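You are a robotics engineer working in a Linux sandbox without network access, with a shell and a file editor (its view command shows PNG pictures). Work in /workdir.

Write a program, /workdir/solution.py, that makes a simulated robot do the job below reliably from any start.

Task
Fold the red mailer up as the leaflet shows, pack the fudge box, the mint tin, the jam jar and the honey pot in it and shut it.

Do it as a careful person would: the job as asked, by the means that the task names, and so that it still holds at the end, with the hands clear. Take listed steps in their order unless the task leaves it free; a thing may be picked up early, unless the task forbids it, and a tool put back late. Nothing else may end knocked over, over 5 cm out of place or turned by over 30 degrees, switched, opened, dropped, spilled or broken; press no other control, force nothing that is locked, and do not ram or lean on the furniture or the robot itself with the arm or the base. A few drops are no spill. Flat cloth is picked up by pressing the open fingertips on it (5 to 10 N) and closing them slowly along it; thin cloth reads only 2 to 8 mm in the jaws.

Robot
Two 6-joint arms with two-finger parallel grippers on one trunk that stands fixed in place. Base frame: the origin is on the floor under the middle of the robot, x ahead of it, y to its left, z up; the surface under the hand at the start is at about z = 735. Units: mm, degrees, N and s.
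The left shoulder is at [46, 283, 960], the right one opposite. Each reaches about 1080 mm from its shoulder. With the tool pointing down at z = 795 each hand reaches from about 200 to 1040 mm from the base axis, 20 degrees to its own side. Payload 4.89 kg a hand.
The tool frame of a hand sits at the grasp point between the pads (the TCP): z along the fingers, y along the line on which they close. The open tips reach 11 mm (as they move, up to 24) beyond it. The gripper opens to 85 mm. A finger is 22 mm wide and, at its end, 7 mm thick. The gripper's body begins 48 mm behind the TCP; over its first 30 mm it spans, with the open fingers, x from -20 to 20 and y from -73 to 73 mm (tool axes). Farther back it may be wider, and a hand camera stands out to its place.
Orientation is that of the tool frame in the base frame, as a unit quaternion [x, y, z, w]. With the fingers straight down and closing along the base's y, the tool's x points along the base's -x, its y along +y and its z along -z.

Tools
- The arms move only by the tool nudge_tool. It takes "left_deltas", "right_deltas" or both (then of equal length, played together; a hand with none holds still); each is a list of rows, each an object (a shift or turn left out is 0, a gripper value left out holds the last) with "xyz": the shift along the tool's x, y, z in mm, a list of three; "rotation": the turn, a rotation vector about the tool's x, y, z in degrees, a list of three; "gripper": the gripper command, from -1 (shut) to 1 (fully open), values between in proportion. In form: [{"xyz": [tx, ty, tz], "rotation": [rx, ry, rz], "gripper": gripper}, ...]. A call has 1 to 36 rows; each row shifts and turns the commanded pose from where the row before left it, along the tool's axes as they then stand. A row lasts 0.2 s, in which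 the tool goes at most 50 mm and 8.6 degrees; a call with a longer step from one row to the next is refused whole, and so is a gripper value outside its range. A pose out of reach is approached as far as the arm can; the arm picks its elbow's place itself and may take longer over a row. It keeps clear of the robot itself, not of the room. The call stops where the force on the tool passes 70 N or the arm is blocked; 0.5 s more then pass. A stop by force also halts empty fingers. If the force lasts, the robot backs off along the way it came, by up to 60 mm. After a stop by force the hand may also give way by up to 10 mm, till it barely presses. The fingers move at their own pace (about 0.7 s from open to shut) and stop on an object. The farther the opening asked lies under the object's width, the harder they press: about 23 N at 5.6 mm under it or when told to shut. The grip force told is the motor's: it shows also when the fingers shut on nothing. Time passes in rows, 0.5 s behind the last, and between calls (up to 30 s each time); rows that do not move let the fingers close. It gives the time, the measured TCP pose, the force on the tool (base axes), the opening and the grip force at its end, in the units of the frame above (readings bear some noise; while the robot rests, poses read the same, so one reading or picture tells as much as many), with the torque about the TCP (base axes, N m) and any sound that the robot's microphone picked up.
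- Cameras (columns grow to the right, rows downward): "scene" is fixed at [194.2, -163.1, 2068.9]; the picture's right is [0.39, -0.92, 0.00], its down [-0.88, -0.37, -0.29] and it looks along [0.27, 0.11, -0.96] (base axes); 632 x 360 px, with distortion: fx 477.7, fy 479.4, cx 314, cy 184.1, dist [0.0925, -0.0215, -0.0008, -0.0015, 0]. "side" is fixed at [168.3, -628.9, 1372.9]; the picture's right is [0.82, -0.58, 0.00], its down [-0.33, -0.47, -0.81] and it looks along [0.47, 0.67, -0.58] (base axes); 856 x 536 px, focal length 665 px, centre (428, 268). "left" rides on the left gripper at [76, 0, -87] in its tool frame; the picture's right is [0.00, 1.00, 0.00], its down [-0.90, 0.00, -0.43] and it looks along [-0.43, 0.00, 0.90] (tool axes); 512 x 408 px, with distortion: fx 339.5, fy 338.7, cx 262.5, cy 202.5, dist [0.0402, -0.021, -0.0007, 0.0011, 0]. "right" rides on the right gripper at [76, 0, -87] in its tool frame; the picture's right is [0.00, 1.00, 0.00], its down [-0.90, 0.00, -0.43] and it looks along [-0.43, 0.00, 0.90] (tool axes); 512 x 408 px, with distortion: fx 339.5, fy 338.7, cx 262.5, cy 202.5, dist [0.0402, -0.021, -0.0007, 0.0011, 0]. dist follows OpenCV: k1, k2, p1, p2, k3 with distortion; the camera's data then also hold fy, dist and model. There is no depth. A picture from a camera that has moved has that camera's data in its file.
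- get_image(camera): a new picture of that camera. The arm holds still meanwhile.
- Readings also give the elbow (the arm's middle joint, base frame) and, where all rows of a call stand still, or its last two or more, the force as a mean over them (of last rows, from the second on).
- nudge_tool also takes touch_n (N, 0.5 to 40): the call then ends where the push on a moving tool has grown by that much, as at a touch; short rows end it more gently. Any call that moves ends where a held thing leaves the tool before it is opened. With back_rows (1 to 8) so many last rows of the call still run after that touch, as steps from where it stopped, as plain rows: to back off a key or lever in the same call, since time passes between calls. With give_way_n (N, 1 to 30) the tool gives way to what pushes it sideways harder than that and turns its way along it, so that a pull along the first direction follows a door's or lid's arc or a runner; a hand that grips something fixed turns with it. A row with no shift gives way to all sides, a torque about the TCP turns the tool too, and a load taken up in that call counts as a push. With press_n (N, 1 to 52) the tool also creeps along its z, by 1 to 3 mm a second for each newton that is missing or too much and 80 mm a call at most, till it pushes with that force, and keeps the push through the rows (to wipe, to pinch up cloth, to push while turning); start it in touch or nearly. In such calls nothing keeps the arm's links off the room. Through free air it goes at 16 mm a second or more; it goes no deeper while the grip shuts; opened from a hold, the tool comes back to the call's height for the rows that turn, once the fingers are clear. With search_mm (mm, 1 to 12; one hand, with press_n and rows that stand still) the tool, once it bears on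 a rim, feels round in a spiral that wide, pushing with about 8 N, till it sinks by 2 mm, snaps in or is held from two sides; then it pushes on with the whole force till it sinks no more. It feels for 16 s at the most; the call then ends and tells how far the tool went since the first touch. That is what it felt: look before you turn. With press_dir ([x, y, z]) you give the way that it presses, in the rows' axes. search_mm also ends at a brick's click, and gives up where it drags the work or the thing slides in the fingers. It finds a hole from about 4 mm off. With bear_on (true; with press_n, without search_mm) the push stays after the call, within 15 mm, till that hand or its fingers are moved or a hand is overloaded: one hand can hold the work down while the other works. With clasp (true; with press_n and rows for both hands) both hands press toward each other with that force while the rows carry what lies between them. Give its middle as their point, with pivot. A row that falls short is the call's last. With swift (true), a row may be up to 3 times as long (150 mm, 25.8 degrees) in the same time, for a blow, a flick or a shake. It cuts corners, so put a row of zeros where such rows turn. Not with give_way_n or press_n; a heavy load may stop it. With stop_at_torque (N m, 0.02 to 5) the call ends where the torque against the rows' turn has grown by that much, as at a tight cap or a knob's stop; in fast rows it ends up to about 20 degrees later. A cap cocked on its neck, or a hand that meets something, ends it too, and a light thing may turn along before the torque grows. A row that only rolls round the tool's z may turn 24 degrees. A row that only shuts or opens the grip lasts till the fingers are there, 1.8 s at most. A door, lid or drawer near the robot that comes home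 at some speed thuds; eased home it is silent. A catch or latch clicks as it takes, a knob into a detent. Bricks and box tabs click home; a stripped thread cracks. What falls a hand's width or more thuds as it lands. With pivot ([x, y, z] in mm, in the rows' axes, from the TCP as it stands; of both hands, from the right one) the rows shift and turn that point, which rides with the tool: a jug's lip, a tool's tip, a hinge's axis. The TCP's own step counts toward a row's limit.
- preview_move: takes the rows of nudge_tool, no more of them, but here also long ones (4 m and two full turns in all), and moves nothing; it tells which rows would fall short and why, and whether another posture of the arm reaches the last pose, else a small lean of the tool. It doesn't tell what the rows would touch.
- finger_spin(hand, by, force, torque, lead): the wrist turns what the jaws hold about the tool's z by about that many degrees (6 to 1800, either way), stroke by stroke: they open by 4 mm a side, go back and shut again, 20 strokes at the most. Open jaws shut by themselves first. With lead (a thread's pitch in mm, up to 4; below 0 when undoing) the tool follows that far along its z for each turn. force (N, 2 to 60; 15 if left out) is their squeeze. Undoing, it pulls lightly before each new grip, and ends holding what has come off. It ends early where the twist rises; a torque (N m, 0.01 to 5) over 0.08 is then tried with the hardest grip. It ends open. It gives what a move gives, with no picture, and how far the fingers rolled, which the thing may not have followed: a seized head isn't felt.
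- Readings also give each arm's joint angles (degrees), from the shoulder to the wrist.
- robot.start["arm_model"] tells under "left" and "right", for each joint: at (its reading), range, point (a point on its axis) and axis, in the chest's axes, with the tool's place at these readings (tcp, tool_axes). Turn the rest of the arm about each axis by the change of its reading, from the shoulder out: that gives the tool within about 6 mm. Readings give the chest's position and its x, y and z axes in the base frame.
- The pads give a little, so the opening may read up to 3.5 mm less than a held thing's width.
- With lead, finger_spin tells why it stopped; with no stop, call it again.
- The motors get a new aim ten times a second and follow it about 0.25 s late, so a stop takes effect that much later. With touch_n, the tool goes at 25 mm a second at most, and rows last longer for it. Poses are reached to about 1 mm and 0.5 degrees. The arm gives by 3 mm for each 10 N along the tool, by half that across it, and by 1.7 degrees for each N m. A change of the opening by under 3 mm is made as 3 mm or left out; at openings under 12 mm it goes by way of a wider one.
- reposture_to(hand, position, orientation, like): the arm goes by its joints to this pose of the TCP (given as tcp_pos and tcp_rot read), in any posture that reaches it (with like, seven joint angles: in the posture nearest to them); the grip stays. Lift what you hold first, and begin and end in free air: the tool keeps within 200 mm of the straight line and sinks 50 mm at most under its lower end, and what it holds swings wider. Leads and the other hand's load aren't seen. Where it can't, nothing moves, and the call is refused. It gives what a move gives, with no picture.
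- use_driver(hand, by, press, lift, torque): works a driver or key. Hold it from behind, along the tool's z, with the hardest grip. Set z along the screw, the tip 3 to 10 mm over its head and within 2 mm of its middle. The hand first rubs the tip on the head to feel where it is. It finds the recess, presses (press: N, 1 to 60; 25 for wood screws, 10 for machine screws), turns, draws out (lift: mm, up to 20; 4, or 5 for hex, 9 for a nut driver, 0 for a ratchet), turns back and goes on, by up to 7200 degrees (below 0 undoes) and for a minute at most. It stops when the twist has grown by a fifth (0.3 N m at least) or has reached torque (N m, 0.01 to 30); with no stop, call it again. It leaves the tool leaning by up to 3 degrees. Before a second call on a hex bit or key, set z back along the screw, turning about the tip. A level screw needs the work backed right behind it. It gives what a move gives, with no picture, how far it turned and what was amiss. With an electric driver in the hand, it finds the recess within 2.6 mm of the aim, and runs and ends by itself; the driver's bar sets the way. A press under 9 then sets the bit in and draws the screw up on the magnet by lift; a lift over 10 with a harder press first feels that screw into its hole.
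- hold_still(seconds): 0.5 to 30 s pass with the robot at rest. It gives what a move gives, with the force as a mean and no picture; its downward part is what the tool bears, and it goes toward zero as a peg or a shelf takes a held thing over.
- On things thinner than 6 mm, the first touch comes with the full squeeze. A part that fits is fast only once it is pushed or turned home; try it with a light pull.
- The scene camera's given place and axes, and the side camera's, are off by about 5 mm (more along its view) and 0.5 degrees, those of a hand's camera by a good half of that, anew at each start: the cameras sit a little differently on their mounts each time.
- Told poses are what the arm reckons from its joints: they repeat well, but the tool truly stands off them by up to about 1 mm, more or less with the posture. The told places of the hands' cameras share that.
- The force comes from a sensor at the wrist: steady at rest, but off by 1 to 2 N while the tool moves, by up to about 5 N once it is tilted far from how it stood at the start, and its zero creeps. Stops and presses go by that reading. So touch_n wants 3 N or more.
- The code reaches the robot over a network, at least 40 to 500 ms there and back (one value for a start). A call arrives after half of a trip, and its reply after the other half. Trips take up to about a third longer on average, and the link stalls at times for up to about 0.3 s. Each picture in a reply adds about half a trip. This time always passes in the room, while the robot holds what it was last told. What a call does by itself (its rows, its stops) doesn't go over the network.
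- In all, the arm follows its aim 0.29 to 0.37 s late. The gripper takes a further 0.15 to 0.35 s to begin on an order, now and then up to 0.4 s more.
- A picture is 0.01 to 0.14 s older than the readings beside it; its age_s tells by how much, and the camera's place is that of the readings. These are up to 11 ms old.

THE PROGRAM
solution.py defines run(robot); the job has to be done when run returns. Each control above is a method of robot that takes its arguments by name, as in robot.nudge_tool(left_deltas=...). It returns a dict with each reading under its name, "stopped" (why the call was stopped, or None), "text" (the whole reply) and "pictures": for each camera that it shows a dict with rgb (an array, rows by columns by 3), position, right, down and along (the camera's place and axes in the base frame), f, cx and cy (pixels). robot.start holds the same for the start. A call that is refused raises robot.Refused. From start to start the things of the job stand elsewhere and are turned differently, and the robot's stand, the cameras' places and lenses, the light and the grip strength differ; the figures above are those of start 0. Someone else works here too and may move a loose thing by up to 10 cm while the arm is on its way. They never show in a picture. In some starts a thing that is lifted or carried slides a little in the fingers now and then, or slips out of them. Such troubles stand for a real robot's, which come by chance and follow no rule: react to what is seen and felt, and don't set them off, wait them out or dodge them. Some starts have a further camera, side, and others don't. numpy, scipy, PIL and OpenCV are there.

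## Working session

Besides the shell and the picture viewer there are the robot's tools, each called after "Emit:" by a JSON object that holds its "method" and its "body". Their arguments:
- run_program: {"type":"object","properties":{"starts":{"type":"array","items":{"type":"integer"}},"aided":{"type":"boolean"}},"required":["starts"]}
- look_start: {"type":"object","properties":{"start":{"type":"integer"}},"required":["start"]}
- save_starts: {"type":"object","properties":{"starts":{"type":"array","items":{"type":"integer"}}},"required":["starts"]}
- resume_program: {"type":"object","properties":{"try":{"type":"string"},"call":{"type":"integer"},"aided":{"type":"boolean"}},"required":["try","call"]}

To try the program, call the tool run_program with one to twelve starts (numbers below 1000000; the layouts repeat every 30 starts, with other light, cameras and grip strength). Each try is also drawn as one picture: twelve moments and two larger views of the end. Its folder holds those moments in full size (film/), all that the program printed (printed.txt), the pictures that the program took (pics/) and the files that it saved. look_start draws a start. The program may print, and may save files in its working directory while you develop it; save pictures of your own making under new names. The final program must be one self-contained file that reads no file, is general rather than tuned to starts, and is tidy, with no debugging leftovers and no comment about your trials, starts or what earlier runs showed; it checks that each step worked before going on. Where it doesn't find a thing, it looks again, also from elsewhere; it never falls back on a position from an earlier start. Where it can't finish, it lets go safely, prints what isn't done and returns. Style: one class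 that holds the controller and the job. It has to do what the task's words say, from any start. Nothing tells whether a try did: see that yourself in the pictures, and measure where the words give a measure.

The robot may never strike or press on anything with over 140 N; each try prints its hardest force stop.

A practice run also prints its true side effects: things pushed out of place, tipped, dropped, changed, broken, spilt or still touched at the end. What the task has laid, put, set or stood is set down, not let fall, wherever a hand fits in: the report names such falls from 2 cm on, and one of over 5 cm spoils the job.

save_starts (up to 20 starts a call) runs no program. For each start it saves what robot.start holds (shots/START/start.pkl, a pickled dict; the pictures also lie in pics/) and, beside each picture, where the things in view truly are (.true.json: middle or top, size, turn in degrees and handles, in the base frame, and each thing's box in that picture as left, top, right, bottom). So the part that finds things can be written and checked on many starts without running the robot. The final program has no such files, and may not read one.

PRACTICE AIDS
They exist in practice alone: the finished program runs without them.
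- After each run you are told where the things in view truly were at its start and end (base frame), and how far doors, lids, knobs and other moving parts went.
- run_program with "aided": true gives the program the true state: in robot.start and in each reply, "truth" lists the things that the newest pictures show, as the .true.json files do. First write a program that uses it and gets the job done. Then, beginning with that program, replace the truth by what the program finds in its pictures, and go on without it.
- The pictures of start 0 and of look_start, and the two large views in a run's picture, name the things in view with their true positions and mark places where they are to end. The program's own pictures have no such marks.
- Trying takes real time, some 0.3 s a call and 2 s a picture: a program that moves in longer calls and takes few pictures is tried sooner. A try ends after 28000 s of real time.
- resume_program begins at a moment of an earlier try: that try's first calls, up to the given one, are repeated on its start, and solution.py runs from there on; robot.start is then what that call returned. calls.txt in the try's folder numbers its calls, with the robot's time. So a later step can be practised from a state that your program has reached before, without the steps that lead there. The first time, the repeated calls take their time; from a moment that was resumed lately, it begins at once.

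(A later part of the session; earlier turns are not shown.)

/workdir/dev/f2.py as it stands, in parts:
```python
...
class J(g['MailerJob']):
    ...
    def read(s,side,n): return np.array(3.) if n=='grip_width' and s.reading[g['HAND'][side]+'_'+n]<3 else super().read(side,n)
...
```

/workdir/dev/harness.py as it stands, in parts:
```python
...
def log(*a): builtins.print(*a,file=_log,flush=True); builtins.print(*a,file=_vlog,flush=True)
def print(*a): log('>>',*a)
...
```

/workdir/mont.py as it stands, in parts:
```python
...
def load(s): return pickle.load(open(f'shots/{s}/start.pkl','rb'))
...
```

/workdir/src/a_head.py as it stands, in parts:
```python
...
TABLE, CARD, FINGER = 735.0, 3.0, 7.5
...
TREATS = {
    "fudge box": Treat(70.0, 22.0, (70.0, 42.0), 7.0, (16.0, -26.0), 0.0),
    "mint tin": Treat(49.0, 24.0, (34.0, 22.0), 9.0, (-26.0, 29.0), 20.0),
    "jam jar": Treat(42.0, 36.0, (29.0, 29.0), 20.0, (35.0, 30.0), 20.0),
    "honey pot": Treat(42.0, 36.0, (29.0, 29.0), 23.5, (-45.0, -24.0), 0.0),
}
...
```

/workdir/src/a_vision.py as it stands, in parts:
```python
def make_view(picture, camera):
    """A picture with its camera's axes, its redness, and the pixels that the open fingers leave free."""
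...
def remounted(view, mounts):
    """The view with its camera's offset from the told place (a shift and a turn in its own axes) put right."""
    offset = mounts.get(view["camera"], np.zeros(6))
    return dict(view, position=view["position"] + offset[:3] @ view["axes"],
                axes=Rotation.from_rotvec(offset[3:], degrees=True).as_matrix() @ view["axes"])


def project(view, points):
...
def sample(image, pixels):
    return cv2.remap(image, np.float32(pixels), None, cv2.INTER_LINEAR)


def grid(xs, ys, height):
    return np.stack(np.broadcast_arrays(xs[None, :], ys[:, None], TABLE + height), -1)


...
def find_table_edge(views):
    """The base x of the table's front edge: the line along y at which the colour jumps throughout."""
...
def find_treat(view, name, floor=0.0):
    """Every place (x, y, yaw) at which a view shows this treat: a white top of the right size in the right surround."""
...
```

```bash
cd /workdir && cat dev/harness.py; cat dev/v2.py; echo ------; cat dev/v3.py; echo ------; cat dev/v4.py; echo -----; cat dev/f2.py; cat dev/fake.py; cat /tmp/r2.py; cat lg.sh; cat dev/shots.py; df -h /workdir | tail -1; nproc
```

```text
# ======================= dev harness =======================
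import sys, inspect, builtins, time, pickle, traceback, os
np.set_printoptions(suppress=True,precision=1,linewidth=220)
_log=open('mylog.txt','w')
_vlog=open('moves.txt','w')
def log(*a): builtins.print(*a,file=_log,flush=True); builtins.print(*a,file=_vlog,flush=True)
def print(*a): log('>>',*a)
RANGE=[[-170.0,170.0],[-95.0,112.0],[0,0],[2.0,164.0],[-66.0,273.0],[-170.0,170.0],[-175.0,175.0]]
SHORT={'front wall':'FW','back wall':'BW','lid':'LID','tuck flap':'TUCK','left lid wing':'lW','right lid wing':'rW','left front ear':'lFE','right front ear':'rFE','left back ear':'lBE','right back ear':'rBE','left outer wall':'lO','right outer wall':'rO','left wall top':'lT','right wall top':'rT','left inner wall':'lI','right inner wall':'rI'}
def balls(pose,w):
    R=attitude(pose[3:5],pose[5]); k=w/2
    B=[(0,0,z,45) for z in (-90,-115,-140,-165,-190,-215)]+[(0,0,-242,50),(0,0,-265,45),(76,0,-87,28),(50,0,-110,22),(-48,0,-110,20)]
    B+=[(0,sg*y,z,r) for sg in (1,-1) for y,z,r in ((k+4,tip_reach(w)-10,11),(k+4,-10,11),(k+18,-30,16),(k*.25+44,-62,18),(25,-55,22))]
    B=np.array(B,float); return B[:,:3]@R.T+pose[:3],B[:,3]
def clearance(a,wa,b,wb):
    (p,r),(q,s)=balls(a,wa),balls(b,wb)
    return (np.linalg.norm(p[:,None]-q[None],axis=2)-r[:,None]-s[None]).min()
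FITS=[]; _fit=fit_mailer
def fit_mailer(*a,**k):
    FITS.append(_fit(*a,**k)); return FITS[-1]
class Counting:
    def __init__(s,r,j): s._r,s._j=r,j
    def __getattr__(s,n):
        v=getattr(s._r,n)
        if n in('nudge_tool','get_image','hold_still'): s._j.calls+=1
        return v
class Dev(MailerJob):
    verbose=True
    def __init__(s,robot):
        s.calls=0; super().__init__(Counting(robot,s)); s.things={}; s.n=0; s.shots=[]; s.seen={}; s.quiet=False
        for t in robot.start.get('truth',[]): s.things[t['name']]=t
    def move(s,paths,**k):
        ps={d:(s.interpolate(d,paths[d],k.get('step',45),k.get('turn',8.5)) if d in paths else [np.r_[s.aim[d],s.width[d]]]) for d in HAND}
        n=max(map(len,ps.values())); cl=[clearance(*(v for d in HAND for v in (ps[d][min(i,len(ps[d])-1)],ps[d][min(i,len(ps[d])-1)][6]))) for i in range(n)]
        if min(cl)<35: log(f'!! hand clearance {min(cl):.0f} at row {int(np.argmin(cl))}/{n}')
        r=super().move(paths,**k)
        for d in paths:
            q=s.read(d,'joint angles'); rg=np.array(s.robot.start['arm_model'][HAND[d]]['range'] if 'arm_model' in s.robot.start else RANGE)
            m=np.minimum(q-rg[:,0],rg[:,1]-q); m[2]=99
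            if m.min()<12 or abs(sind(q[5]))<0.3: log('!! joints',HAND[d],q)
        if r and not s.verbose: log('   stop:',inspect.stack()[1].function,inspect.stack()[2].function,r[:110]) if 'touch' not in r and 'set_down' not in inspect.stack()[1].function else 0
        if True:
            extra=' | '.join(l for l in s.reading['text'].split('\n') if l and not l.startswith(('left_','right_','t:','chest','left joints','right joints')))
            out=f"t{s.reading['t']:.1f}"
            for side in paths:
                ax=Rotation.from_quat(s.read(side,'tcp_rot')).as_matrix(); w=float(s.read(side,'grip_width')); p=s.read(side,'tcp_pos')
                tip=s.to_mailer(p+ax@[0,0,tip_reach(max(w,0))])*[side,1,1]
                err=turn_z(-s.box[2])@(p-s.aim[side][:3])*[side,1,1]
                out+=f" {HAND[side][0].upper()} tip{tip} e{err} F{s.force(side)} w{w:.1f}".replace('  ',' ').replace('[ ','[')
            builtins.print(f'c{s.calls}',[f.function for f in inspect.stack()[1:4] if f.function not in('free_move','press')][0],out,extra[:200],file=_vlog,flush=True)
            if s.verbose: log(out,extra[:200])
        return r
    def truth(s,label='',cams=('scene','side'),setbox=False):
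        seen={}
        for c in cams:
            try: r=s.robot.get_image(camera=c)
            except s.robot.Refused: continue
            for t in r.get('truth',[]): s.things[t['name']]=t; seen[t['name']]=t
        m=seen.get('red mailer',{})
        log('==',label,m.get('centre'),m.get('yaw'),'tilt',m.get('tilt'),' '.join(f"{SHORT[n[11:]]}={t['now']:.0f}" for n,t in sorted(seen.items()) if 'now' in t and abs(t['now'])>1.5))
        if setbox: s.setbox(seen)
        return seen
    def setbox(s,seen):
        ang={KEY[n[11:]]:t['now'] for n,t in seen.items() if 'now' in t}; fr=panel_frames(ang); A=[];B=[]
        for n,t in seen.items():
            if n=='red mailer': A.append((0,0)); B.append(t['centre'][:2])
            if 'now' not in t: continue
            k=KEY[n[11:]]; par=PANELS[k][0]; ok=True; q=par
            while q!='base': ok&=q in ang and abs(ang[q])<1; q=PANELS[q][0]
            if not ok or (isinstance(k,tuple) and k[0] not in('outer','top','inner')): continue
            A.append(PANELS[k][1]); B.append(t['pivot'][:2])
            if abs(ang[k])<1: A.append(np.add(PANELS[k][1],np.multiply(PANELS[k][2],MID[k if isinstance(k,str) else k[0]]))); B.append(t['centre'][:2])
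        if len(A)<3: return
        A=np.array(A,float);B=np.array(B,float); a=A-A.mean(0); b=B-B.mean(0)
        h=np.degrees(np.arctan2((a[:,0]*b[:,1]-a[:,1]*b[:,0]).sum(),(a*b).sum()))
        s.box=np.r_[B.mean(0)-turn_z(h)[:2,:2]@A.mean(0),h]
        if not s.quiet: log('   box',s.box,len(A))
    def look(s,paths):
        try: s.free_move({side: path + path[-1:] for side, path in paths.items()})
        except OutOfReach: log('!! look fell short',[f.function for f in inspect.stack()[1:3]])
        out=[]; s.seen={}
        for side in paths:
            r=s.robot.get_image(camera=HAND[side]); p=r['pictures'][HAND[side]]
            for t in r.get('truth',[]): s.things[t['name']]=t; s.seen[t['name']]=t
            out.append(remounted(make_view(p,HAND[side]),s.mounts)); s.n+=1
            s.shots.append(dict(n=s.n,t=s.reading['t'],who=[f.function for f in inspect.stack()[1:5]],camera=HAND[side],pic=p,box=s.box.copy(),angles=dict(s.angles),mounts=s.mounts,truth=r.get('truth',[])))
        return out
    def truebox(s):
        keep=s.box; q=s.quiet; s.quiet=True; s.setbox(s.seen); s.quiet=q; b=s.box; s.box=keep; return b
    def inspect(s,changed,*a,**k):
        t0=time.time(); r=super().inspect(changed,*a,**k); s.report('inspect:'+getattr(inspect.stack()[1].frame.f_locals.get('action'),'__name__',inspect.stack()[1].function),getattr(s,'lastfit',None)); return r
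    def report(s,label,fit=None):
        tr={KEY[n[11:]]:t['now'] for n,t in s.seen.items() if 'now' in t}; inv={v:SHORT[k] for k,v in KEY.items()}
        m=s.seen.get('red mailer'); e=''
        if m: e=f"err{s.box-np.r_[m['centre'][:2],m['yaw']]} tilt{m['tilt']}"
        log(f"== t{s.reading['t']:.0f} c{s.calls} {label} box{s.box} {e}",f'{FITS[-1].confirmed}/{FITS[-1].expected}',' '.join(f"{inv[k]}={s.angles[k]:.0f}"+(f"/{tr[k]:.0f}" if k in tr else '') for k in inv if abs(s.angles[k])>2 or abs(tr.get(k,0))>2))
    def find_blank(s):
        r=super().find_blank(); s.report('blank'); return r
    def pick(s,name,*a):
        r=super().pick(name,*a); t=s.things.get(name,{}); log(f"   t{s.reading['t']:.0f} c{s.calls} picked",name,s.spots[name],'true',t.get('centre'),'yaw',round(r[1]),'w',round(float(s.read(r[0],'grip_width')),1)); return r
    def look_inside(s,side):
        r=super().look_inside(side); log(f"   t{s.reading['t']:.0f} c{s.calls} inside",len(r),s.box,[(n[:4],s.to_mailer(np.array(t['centre'])).round().tolist(),t.get('tilt')) for n,t in s.seen.items() if n in TREATS]); return r
    def free_place(s,name,c):
        r=super().free_place(name,c)
        if r!=TREATS[name]: log('   free_place',name,r.place)
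        return r
    def attempt(s,action,*a):
        def act(*a):
            try: action(*a)
            except Trouble:
                log(f'!! c{s.calls}',' > '.join(f.name for f in traceback.extract_tb(sys.exc_info()[2])[1:] if f.name not in('move','free_move'))); raise
        return super().attempt(act,*a)
    def relocate(s): s.truth('locate',setbox=True)
MID={'front':31.3,'back':31.5,'lid':60,'tuck':28,'outer':31.8,'top':3.6,'inner':31.1}
KEY={'front wall':'front','back wall':'back','lid':'lid','tuck flap':'tuck'}
for _d,_n in HAND.items(): KEY.update({f'{_n} {a}':(b,_d) for a,b in(('lid wing','wing'),('front ear',)*2,('back ear',)*2,('outer wall','outer'),('wall top','top'),('inner wall','inner'))})
def run(robot):
    t0=time.time(); j=Dev(robot); log('-----------',time.strftime('%H:%M:%S'))
    try: experiment(j)
    except Exception:
        log(''.join(l for l in traceback.format_exc().splitlines(True) if not l.startswith('    ')).replace('File "solution.py", ',''))
        try: j.truth('failed')
        except Exception: pass
    log('real',round(time.time()-t0),'robot',round(j.reading['t'])); pickle.dump(j.shots,open('shots.pkl','wb'))
"""Offline inspect on recorded views: v2.py run_start..."""
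import pickle,sys,numpy as np,time
exec(open('src/a_head.py').read()+open('src/a_vision.py').read()); np.set_printoptions(suppress=True,precision=1)
h=open('dev/harness.py').read(); exec(h[h.index('SHORT='):h.index('def balls')]); exec(h[h.index('KEY='):h.index('def run(')])
inv={v:SHORT[k] for k,v in KEY.items()}
up,flat=(68,108),(-45,30)
W=[{"back": up, "lid": (-20, 20), "tuck": (-20, 70), **{("back ear", s): flat for s in HAND}},{"front": up, **{("front ear", s): flat for s in HAND}},'pb']+[{(e,s):(70,120) for e in("back ear","front ear")} for s in(1,-1)]+[{("outer",s):(80,100),("top",s):(65,115),("inner",s):(65,115)} for s in(-1,1)]+[{}]+[{("wing",s):(70,115)} for s in(1,-1)]+[{"lid":(84,96),"tuck":(75,105)}]
for r in sys.argv[1:]:
    S=[s for s in pickle.load(open(f'runs/{r}/shots.pkl','rb')) if 'inspect' in s['who']]; ang=dict.fromkeys(PANELS,0.); ws=[w for w in W if w!='pb' or any('push_back' in s['who'] for s in S)]
    for a,b,w in zip(S[::2],S[1::2],ws):
        w={} if w=='pb' else w; t0=time.time()
        views=[remounted(make_view(s['pic'],s['camera']),s['mounts']) for s in(a,b)]
        loose=[n for n in PANELS if n in w or abs(ang[n])>1]; tr={KEY[t['name'][11:]]:t['now'] for s in(a,b) for t in s['truth'] if 'now' in t}
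        f=fit_mailer(views,*scan_mailer(views,a['box'],ang,w,0),loose); t1=time.time()
        g=fit_mailer(views,*scan_mailer(views,a['box']+[70,-65,12],ang,w,120),loose); ang=f.angles
        print(f'{t1-t0:.1f}s {time.time()-t1:.1f}s',f.box,g.box-f.box,f.confirmed,f.expected,' '.join(f"{inv[k]}={ang[k]:.0f}"+(f"/{tr[k]:.0f}" if k in tr else '') for k in inv if k in w or k in('lid','tuck','back')))
------
import pickle,sys,numpy as np,time,glob
exec(open('src/a_head.py').read()+open('src/a_vision.py').read()); np.set_printoptions(suppress=True,precision=1,linewidth=200)
for r in sys.argv[1:]:
    S=pickle.load(open(f'runs/{r}/shots.pkl','rb'))[:12]; views=[make_view(s['pic'],s['camera']) for s in S]; A=dict.fromkeys(PANELS,0.)
    box=fit_mailer(views[:4],search_blank(views[:4]),A).box; f=fit_mailer(views,box,A,cameras=['right','left']); views=[remounted(v,f.mounts) for v in views]
    e=find_table_edge(views[2:4]); print(r,f.box,f.confirmed,f.expected,e,find_leaflet(views[:4],e)-e)
------
import pickle,sys,numpy as np
exec(open('src/a_head.py').read()+open('src/a_vision.py').read()); np.set_printoptions(suppress=True,precision=0,linewidth=200)
S=pickle.load(open(f'runs/{sys.argv[1]}/shots.pkl','rb'))[int(sys.argv[2]):int(sys.argv[3])]; ims=[]
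for s in S:
    v=remounted(make_view(s['pic'],s['camera']),s['mounts']); print(round(s['t']),s['camera'],s['who'][:2],{n[:4]:[p[:2].round().tolist() for p in P] for n in TREATS for P in [find_treat(v,n)] if P})
    im=cv2.resize(s['pic']['rgb'][:,:,::-1].copy(),(384,306),interpolation=cv2.INTER_AREA); cv2.putText(im,f"t{s['t']:.0f} {s['camera']}",(5,18),0,0.55,(255,0,0),2); ims.append(im)
while len(ims)%4: ims.append(np.zeros_like(ims[0]))
cv2.imwrite('v0.png',np.vstack([np.hstack(ims[i:i+4]) for i in range(0,len(ims),4)]))
-----
"""Kinematic run of the whole job on the saved layouts: python3 dev/f2.py starts..."""
import sys,json,glob; sys.path.insert(0,'dev')
from fake import *
g={}; exec(compile(open('/workdir/solution.py').read(),'solution.py','exec'),g)
EDGE={0:383,1:334,2:436,3:433,4:333,5:482,6:384,7:287,8:383,9:435,10:436,11:335,12:382,13:384,14:334,15:283,16:384,17:283,18:334,19:435,20:434,21:334,22:483,23:478,24:434,25:282,26:483,27:434,28:334,29:483}
class J(g['MailerJob']):
    def look(s,paths):
        try: s.free_move({d:p+p[-1:] for d,p in paths.items()})
        except g['OutOfReach']: pass
        return [None]*len(paths)
    def find_blank(s): s.strokes+=1; return s.side_views(g['BLANK_MIDDLE'])
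    def note_treats(s,*a): pass
    def inspect(s,w,tilt=25):
        s.side_views([0,-15.,0],tilt); s.angles.update({k:np.mean(v) for k,v in w.items()})
    def holds(s,*a): return True
    def touch_down(s,*a): pass
    def seat_tabs(s,side):
        try: super().seat_tabs(side)
        except g['Trouble']: s.move({side:[s.at(side,(94.3,14,10),(0,-38),0,14)]})
    def force(s,side): return np.array([19,-19 if s.angles['back']>45 else 19,40.])
    def read(s,side,n): return np.array(3.) if n=='grip_width' and s.reading[g['HAND'][side]+'_'+n]<3 else super().read(side,n)
    def shift_treat(s,n,goal): print('   shift',n,s.spots[n][:2].round(),goal.round()); super().shift_treat(n,goal)
    def look_inside(s,side):
        side_=side; s.look({side: [s.rest_pose(side)] * bool(abs(s.tip(side)[0]) > 70.0)+ [s.at(side, (30, -30, 170), (0, -10), 0, 85), s.looking(s.box[:2], 0, 12, 380)]})
        s.free_move({side: [s.at(side, (210, -20, 280), (0, 0), 0, 85), s.rest_pose(side)]}); s.cov+=500; return np.full((s.cov,2),999.)
g['fit_mailer']=lambda v,b,a,*r,**k:g['Fit'](b,a,{},np.ones(1),np.ones(1))
full='full' in sys.argv; rng=np.random.default_rng(int(sys.argv[sys.argv.index('jig')-1]) if 'jig' in sys.argv else 0)
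for st in (map(int,sys.argv[1].split(',')) if sys.argv[1]!='all' else range(30)):
    T={}
    for f in glob.glob(f'shots/{st}/**/*.true.json',recursive=True):
        d=json.load(open(f))
        for t in (d if isinstance(d,list) else d.get('things',d.get('truth',[]))): T[t['name']]=t
    j=J(Fake()); j.strokes=j.cov=0; j.edge=EDGE[st]; j.leaflet=j.edge+474; j.box=np.r_[T['red mailer']['centre'][:2],T['red mailer']['yaw']].astype(float)
    j.spots={n:np.r_[T[n]['centre'][:2],T[n].get('yaw',0)].astype(float) for n in g['TREATS']}
    g['find_treat']=lambda v,n,*a:[j.spots[n]]
    print('start',st,'edge',j.edge,j.box)
    try:
        j.move({d:[j.overview(d)] for d in(1,-1)}); j.line_up_blank(); print('   strokes',j.strokes-1)
        if full: j.fold_long_walls(); j.fold_all_ears(); j.fold_side_walls()
        else:
            j.box[0]=j.box_distance(); j.angles.update({k:90. for k in j.angles if k not in('base','lid','tuck') and k[0]!='wing'}); j.inspect({})
        if 'jig' in sys.argv:
            for n in j.spots:
                a=rng.uniform(0,6.28); p=j.spots[n]+[100*np.cos(a),100*np.sin(a),0]
                if p[0]>j.edge+40 and abs(p[1]-j.box[1])>140: j.spots[n]=p
        j.pack()
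        if full: j.shut()
    except g['Trouble'] as e: print('   TROUBLE',e)
"""Kinematic stand-in: python3 dev/fake.py expfile edge...  (reports joint margins, reach, clearances per call)"""
import pickle,sys,numpy as np,traceback,inspect
from scipy.spatial.transform import Rotation as Rot
START=pickle.load(open('/workdir/shots/23/start.pkl','rb'))
CH=np.array([0,0,960.])
def rod(a,t):
    K=np.array([[0,-a[2],a[1]],[a[2],0,-a[0]],[-a[1],a[0],0]]); return np.eye(3)+np.sin(t)*K+(1-np.cos(t))*K@K
class Arm:
    def __init__(s,m):
        s.m={k:np.array(v,float) for k,v in m.items()}; s.q=s.m['at'].copy(); s.J=[0,1,3,4,5,6]
    def fk(s,q):
        R=np.eye(3); t=np.zeros(3); P=[];A=[]
        for i in s.J:
            p,a=s.m['point'][i],s.m['axis'][i]; P.append(R@p+t+CH); A.append(R@a)
            Q=rod(a/np.linalg.norm(a),np.radians(q[i]-s.m['at'][i])); t=R@(p-Q@p)+t; R=R@Q
        return R@s.m['tcp']+t+CH, R@s.m['tool_axes'].T, np.array(P),np.array(A)
    def ik(s,p,R):
        q=s.q.copy()
        for it in range(40):
            p0,R0,P,A=s.fk(q); e=np.r_[p-p0,200*Rot.from_matrix(R@R0.T).as_rotvec()]
            if np.abs(e).max()<0.05: break
            Jm=np.vstack([np.cross(A,p0-P).T,200*A.T]); d=np.degrees(Jm.T@np.linalg.solve(Jm@Jm.T+25*np.eye(6),e))
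            q[s.J]+=d*min(1,15/np.abs(d).max()); q[3]=max(q[3],2)
        s.q=q; return np.abs(e).max()
    def balls(s,w):
        p,R,P,A=s.fk(s.q); B=[]
        def seg(a,b,r): B.extend([*(a+(b-a)*u),r] for u in np.linspace(0,1,int(np.linalg.norm(b-a)/30)+2))
        off=A[1]*np.dot(P[1]-P[0],A[1])
        seg(P[1],P[2]+off-A[1]*np.dot(P[2]-P[0],A[1]),58); seg(P[2],P[3],42); seg(P[3],P[4],45); seg(P[4],P[5],45); seg(P[5],p-R[:,2]*90,45)
        k=w/2; tr=np.sqrt(57.5**2-(k-5.5)**2)-33
        for x,y,z,r in [(76,0,-87,25),(50,0,-110,22),(-48,0,-110,20)]+[(0,g*y,z,r) for g in(1,-1) for y,z,r in((k+4,tr-10,10),(k+4,-10,11),(k+18,-30,16),(k*.25+44,-62,18),(25,-55,22))]: B.append([*(p+R@[x,y,z]),r])
        return np.array(B)
class Fake:
    class Refused(Exception): pass
    def __init__(s):
        s.start=dict(START); s.arm={h:Arm(START['arm_model'][h]) for h in('left','right')}; s.r={k:v for k,v in START.items() if k!='pictures'}
        s.pose={h:[np.array(START[h+'_tcp_pos'],float),Rot.from_quat(START[h+'_tcp_rot']).as_matrix(),85.] for h in s.arm}; s.seen=set()
    def nudge_tool(s,**k):
        n=max(len(k.get(h+'_deltas',[])) for h in s.arm); bad={}
        def note(key,v):
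            if key not in bad or v<bad[key]: bad[key]=v
        for i in range(n):
            for h,a in s.arm.items():
                if h+'_deltas' not in k: continue
                row=k[h+'_deltas'][i]; P=s.pose[h]
                assert np.linalg.norm(row['xyz'])<=50 and np.linalg.norm(row['rotation'])<=8.6,row
                P[0]=P[0]+P[1]@row['xyz']; P[1]=P[1]@Rot.from_rotvec(row['rotation'],degrees=True).as_matrix(); P[2]=(row['gripper']+1)*42.5
                e=a.ik(P[0],P[1])
                if e>1: note(h+' SHORT',-e)
                m=np.minimum(a.q-a.m['range'][:,0],a.m['range'][:,1]-a.q)
                for j in a.J:
                    if m[j]<15: note(f'{h} j{j}',m[j])
                if abs(np.sin(np.radians(a.q[5])))<0.35: note(h+' sing',abs(np.sin(np.radians(a.q[5])))*57)
            B={h:a.balls(s.pose[h][2]) for h,a in s.arm.items()}
            c=(np.linalg.norm(B['left'][:,None,:3]-B['right'][None,:,:3],axis=2)-B['left'][:,None,3]-B['right'][None,:,3]).min()
            if c<30: note('arms',c)
            for h,b in B.items():
                if h+'_deltas' not in k: continue
                big=b[b[:,3]>20]; z=(big[:,2]-big[:,3]).min()-735
                if z<15: note(h+' table',z)
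                hb=b[-32:]; x=(hb[:,0]-hb[:,3]).min()
                if x<170: note(h+' trunk x',x)
        s.r['t']+=n*.2+.8
        for h,P in s.pose.items():
            s.r.update({h+'_tcp_pos':P[0].copy(),h+'_tcp_rot':Rot.from_matrix(P[1]).as_quat(),h+'_grip_width':P[2],h+'_joint angles':s.arm[h].q.copy()})
        if bad:
            fr=[f'{f.function}:{f.lineno}' for f in inspect.stack()[1:] if f.function not in('move','free_move','press','run','<module>','experiment')]
            print('  ',fr[:3],{a:round(float(b)) for a,b in bad.items()})
        return dict(s.r,stopped=None,text='',pictures={})
    def hold_still(s,seconds): s.r['t']+=seconds; return dict(s.r,stopped=None,text='')
if __name__=='__main__':
    g={}; exec(compile(open('/workdir/solution.py').read(),'solution.py','exec'),g); g['log']=lambda *a:None
    class J(g['MailerJob']):
        def truth(s,*a,**k): pass
        def relocate(s,*a,**k): pass
    for e in map(float,sys.argv[2:]):
        r=Fake(); j=J(r); j.edge=e; j.box=j.work_place(); j.leaflet=e+480; print('edge',e)
        j.move({d:[j.rest_pose(d)] for d in(1,-1)})
        exec(sys.argv[1],dict(g,j=j)); print('  robot time',round(r.r['t']))
import sys; sys.path.insert(0,'dev')
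from fake import *
g={}; exec(open('solution.py').read(),g); np.set_printoptions(suppress=True,precision=0)
def test(label,w):
    j=g['MailerJob'](Fake()); j.box=np.array([500,0,-90.]); j.move({-1:[w(j)]}); a=j.robot.arm['left']; B=a.balls(85); i=(B[:,1]+B[:,3]).argmax()
    print(label,'max y',round(B[i,1]+B[i,3]),B[i],i,len(B),'elbow',a.fk(a.q)[2][2],'w1',a.fk(a.q)[2][3],a.fk(a.q)[2][4])
T=g['TREATS']['jam jar']
test('start',lambda j:j.shifted(-1,(0,0,0)))
test('overview',lambda j:j.overview(-1)); test('overview720',lambda j:j.overview(-1,720))
for yaw in(-90,-45,0,45,90): test(f'seek {yaw}',lambda j:j.looking((469,400),yaw,26,290))
for yaw in(-90,-45,0,45,90): test(f'hold {yaw}',lambda j:j.holding(T,(477,400),yaw,0,85))
test('hold y480',lambda j:j.holding(T._replace(lean=0),(529,480),0,0,85))
test('side',lambda j:j.looking((500,70),-90,25,490)); test('side low',lambda j:j.looking((500,70),-90,55,424))
test('strip',lambda j:j.at(-1,(195,-5,8),(30,0),90,70)); test('stand',lambda j:j.at(-1,(270,-8,20),(45,-6),0,0)); test('ear',lambda j:j.at(-1,(200,80,100),(45,0),0,0))
#!/bin/bash
# lg.sh RUN [grep args]: show the logs of a run
for d in $(ls -dv runs/$1_start*); do echo "## ${d#runs/}"; grep -v '^-----' $d/mylog.txt | ${2:-cat}; done
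"""shots.py run filter cols : montage of recorded looks whose caller list contains filter"""
import pickle,sys,cv2,numpy as np
S=pickle.load(open(f'runs/{sys.argv[1]}/shots.pkl','rb')); S=[s for s in S if sys.argv[2] in s['who']]
if len(sys.argv)>4: S=[S[int(i)] for i in sys.argv[4:]]
c=int(sys.argv[3]); ims=[]
for s in S:
    im=cv2.resize(s['pic']['rgb'][:,:,::-1].copy(),(384,306),interpolation=cv2.INTER_AREA); cv2.putText(im,f"t{s['t']:.0f} {s['camera']}",(5,18),0,0.55,(255,0,0),2); ims.append(im)
while len(ims)%c: ims.append(np.zeros_like(ims[0]))
cv2.imwrite('v0.png',np.vstack([np.hstack(ims[i:i+c]) for i in range(0,len(ims),c)]))
/dev/vda        252G  3.4G   78G   5% /
2
```

View /workdir/start0/pics/000_side.png

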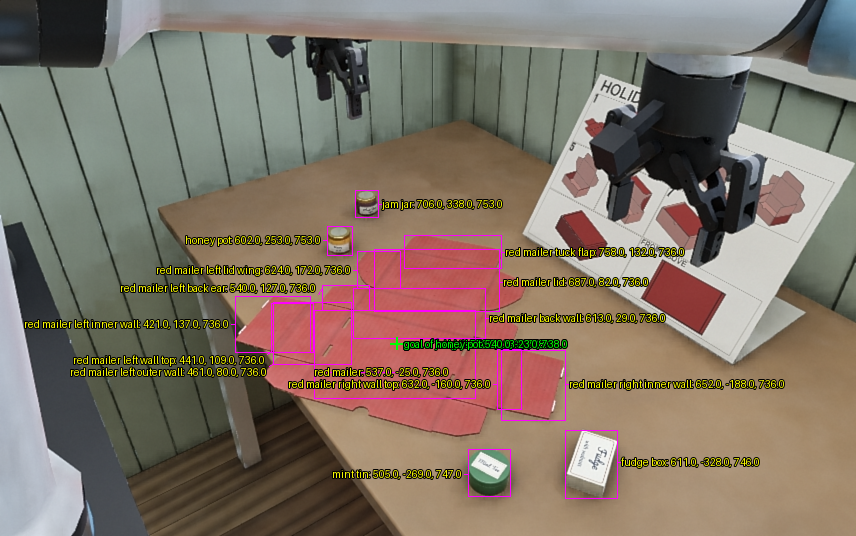

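```bash
cd /workdir && ls runs | tr '\n' ' ' | fold -w 200 | tail -8; echo; cat > /tmp/e1.py <<'EOF'
import pickle,sys,numpy as np,glob,json
exec(open('src/a_head.py').read()+open('src/a_vision.py').read()); np.set_printoptions(suppress=True,precision=2,linewidth=200)
def colour_jumps(views, points):
    jumps, counts = 0.0, 10.0
    for view in views:
        pixels = project(view, points)
        colour = np.log(cv2.blur(sample(view["rgb"], pixels), (3, 1)) + 10.0)
        free = sample(view["free"], pixels) > 0.99
        seen = free[:, 10:] & free[:, :-10]
        jumps += np.sum(seen * np.minimum(np.linalg.norm(colour[:, 8:-2] - colour[:, 2:-8], axis=2), 0.25), axis=0)
        counts += seen.sum(axis=0)
    return jumps/counts
rows=[]
for f in sorted(glob.glob('runs/0*/shots.pkl')):
    S=pickle.load(open(f,'rb'))
    if len(S)<4 or 'survey' not in S[0]['who']: continue
    st=int(f.split('start')[1].split('/')[0]); views=[make_view(s['pic'],s['camera']) for s in S[:4]]
    e=find_table_edge(views[2:4]); ys=np.arange(440.,760.)
    j=colour_jumps(views,grid(np.arange(e+20,e+450,8.),ys,0.).swapaxes(0,1).copy())
    i=np.argmax(np.r_[j>0.13,True]); T={t['name']:t for s in S[:4] for t in s['truth']}
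    rows.append((st%30,f.split('/')[1],e,ys[min(5+i,len(ys)-1)],round(j[:max(i-8,1)].max(),2),round(j[i:i+10].max(),2) if i<len(j) else 0,[np.round(T[n]['centre'][:2]).tolist() for n in('jam jar','honey pot') if n in T]))
for r in sorted(rows): print(*r)
EOF
python3 /tmp/e1.py
```

```text
003_start25 004_start23 005_start23 006_start23 007_start23 008_start23 009_start23 010_start23 011_start23 012_start23 013_start23 014_start23 015_start23 016_start23 017_start23 018_start23 019_star
t23 020_start23 021_start23 022_start23 023_start23 024_start23 025_start23 026_start23 027_start23 028_start23 029_start23 030_start23 031_start23 032_start23 033_start23 034_start23 035_start23 036_
start23 037_start23 038_start23 039_start23 040_start23 041_start23 042_start23 043_start23 044_start23 045_start23 046_start23 047_start23 048_start23 049_start23 050_start23 051_start23 052_start23 
053_start23 054_start23 055_start23 056_start23 057_start23 058_start12 058_start18 058_start2 058_start4 059_start0 059_start1 059_start10 059_start11 059_start13 059_start14 059_start3 059_start5 05
9_start6 059_start7 059_start8 059_start9 060_start0 060_start1 060_start18 060_start3 060_start5 060_start7 061_start33 061_start34 061_start35 061_start40 061_start43 061_start47 061_start48 061_sta
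rt51 061_start55 061_start56 061_start58 061_start59 
0 059_start0 388.0 582.0 0.04 0.22 [[706.0, 338.0], [602.0, 253.0]]
0 060_start0 388.0 582.0 0.04 0.22 [[706.0, 338.0], [602.0, 253.0]]
1 059_start1 336.0 585.0 0.03 0.22 [[480.0, 255.0], [672.0, 173.0]]
1 060_start1 336.0 585.0 0.03 0.22 [[480.0, 255.0], [672.0, 173.0]]
3 059_start3 439.0 636.0 0.03 0.22 [[535.0, 239.0], [701.0, 291.0]]
3 060_start3 438.0 636.0 0.02 0.22 [[535.0, 239.0], [701.0, 291.0]]
3 061_start33 435.0 634.0 0.03 0.22 [[535.0, 239.0], [701.0, 291.0]]
4 061_start34 337.0 585.0 0.03 0.22 [[433.0, 235.0], [533.0, 309.0]]
5 059_start5 486.0 533.0 0.03 0.23 [[627.0, 256.0], [610.0, 177.0]]
5 060_start5 486.0 533.0 0.03 0.23 [[627.0, 256.0], [610.0, 177.0]]
5 061_start35 481.0 533.0 0.03 0.23 [[627.0, 256.0], [610.0, 178.0]]
6 059_start6 383.0 687.0 0.02 0.2 [[788.0, 281.0], [697.0, 393.0]]
7 059_start7 286.0 755.0 0.12 0 [[627.0, 448.0], [603.0, 355.0]]
7 060_start7 286.0 755.0 0.13 0 [[627.0, 448.0], [603.0, 355.0]]
8 059_start8 384.0 579.0 0.03 0.22 [[659.0, 313.0], [509.0, 289.0]]
9 059_start9 433.0 680.0 0.03 0.21 [[594.0, 328.0], [632.0, 414.0]]
10 059_start10 432.0 631.0 0.03 0.22 [[507.0, 243.0], [616.0, 383.0]]
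10 061_start40 432.0 629.0 0.04 0.22 [[507.0, 243.0], [616.0, 383.0]]
11 059_start11 339.0 579.0 0.03 0.22 [[430.0, 208.0], [628.0, 238.0]]
13 059_start13 385.0 738.0 0.07 0.16 [[727.0, 452.0], [529.0, 441.0]]
13 061_start43 386.0 737.0 0.07 0.17 [[727.0, 452.0], [529.0, 441.0]]
14 059_start14 335.0 585.0 0.03 0.22 [[480.0, 210.0], [529.0, 375.0]]
17 061_start47 339.0 636.0 0.03 0.22 [[398.0, 224.0], [472.0, 334.0]]
18 060_start18 335.0 635.0 0.04 0.21 [[420.0, 199.0], [573.0, 313.0]]
18 061_start48 335.0 639.0 0.03 0.22 [[420.0, 199.0], [573.0, 313.0]]
21 061_start51 385.0 531.0 0.03 0.23 [[426.0, 145.0], [536.0, 183.0]]
25 061_start55 287.0 534.0 0.02 0.22 [[363.0, 159.0], [412.0, 335.0]]
26 061_start56 480.0 683.0 0.05 0.21 [[827.0, 285.0], [694.0, 442.0]]
28 061_start58 336.0 533.0 0.03 0.22 [[403.0, 90.0], [584.0, 137.0]]
29 061_start59 485.0 528.0 0.04 0.23 [[640.0, 252.0], [785.0, 184.0]]
```

```bash
cd /workdir && rm -rf src_v3 && cp -r src src_v3 && cat > /tmp/e2.py <<'EOF'
import pickle,sys,numpy as np,glob,json
exec(open('src/a_head.py').read()+open('src/a_vision.py').read()); np.set_printoptions(suppress=True,precision=0,linewidth=200)
ims=[]
for r in ('061_start34','061_start51'):
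    S=pickle.load(open(f'runs/{r}/shots.pkl','rb')); n=0
    for s in S:
        if 'find_blank' not in s['who']: continue
        v=remounted(make_view(s['pic'],s['camera']),s['mounts']); T={t['name']:t for t in s['truth']}
        for p in find_treat(v,'jam jar'):
            if all(np.hypot(*(p[:2]-T[k]['centre'][:2]))>15 for k in TREATS if k in T) and n<2:
                n+=1; im=s['pic']['rgb'][:,:,::-1].copy(); q=project(v,np.r_[p[:2],TABLE+36]); cv2.circle(im,tuple(int(a) for a in q),22,(255,0,0),1); ims.append(im); print(r,s['t'],p)
while len(ims)%2: ims.append(ims[0]*0)
cv2.imwrite('v0.png',np.vstack([np.hstack(ims[i:i+2]) for i in range(0,len(ims),2)]))
EOF
python3 /tmp/e2.py
```

```text
061_start34 107.8 [339. 115.  90.]
061_start51 103.8 [ 386. -139.   90.]
061_start51 142.8 [ 385. -139.   90.]
```

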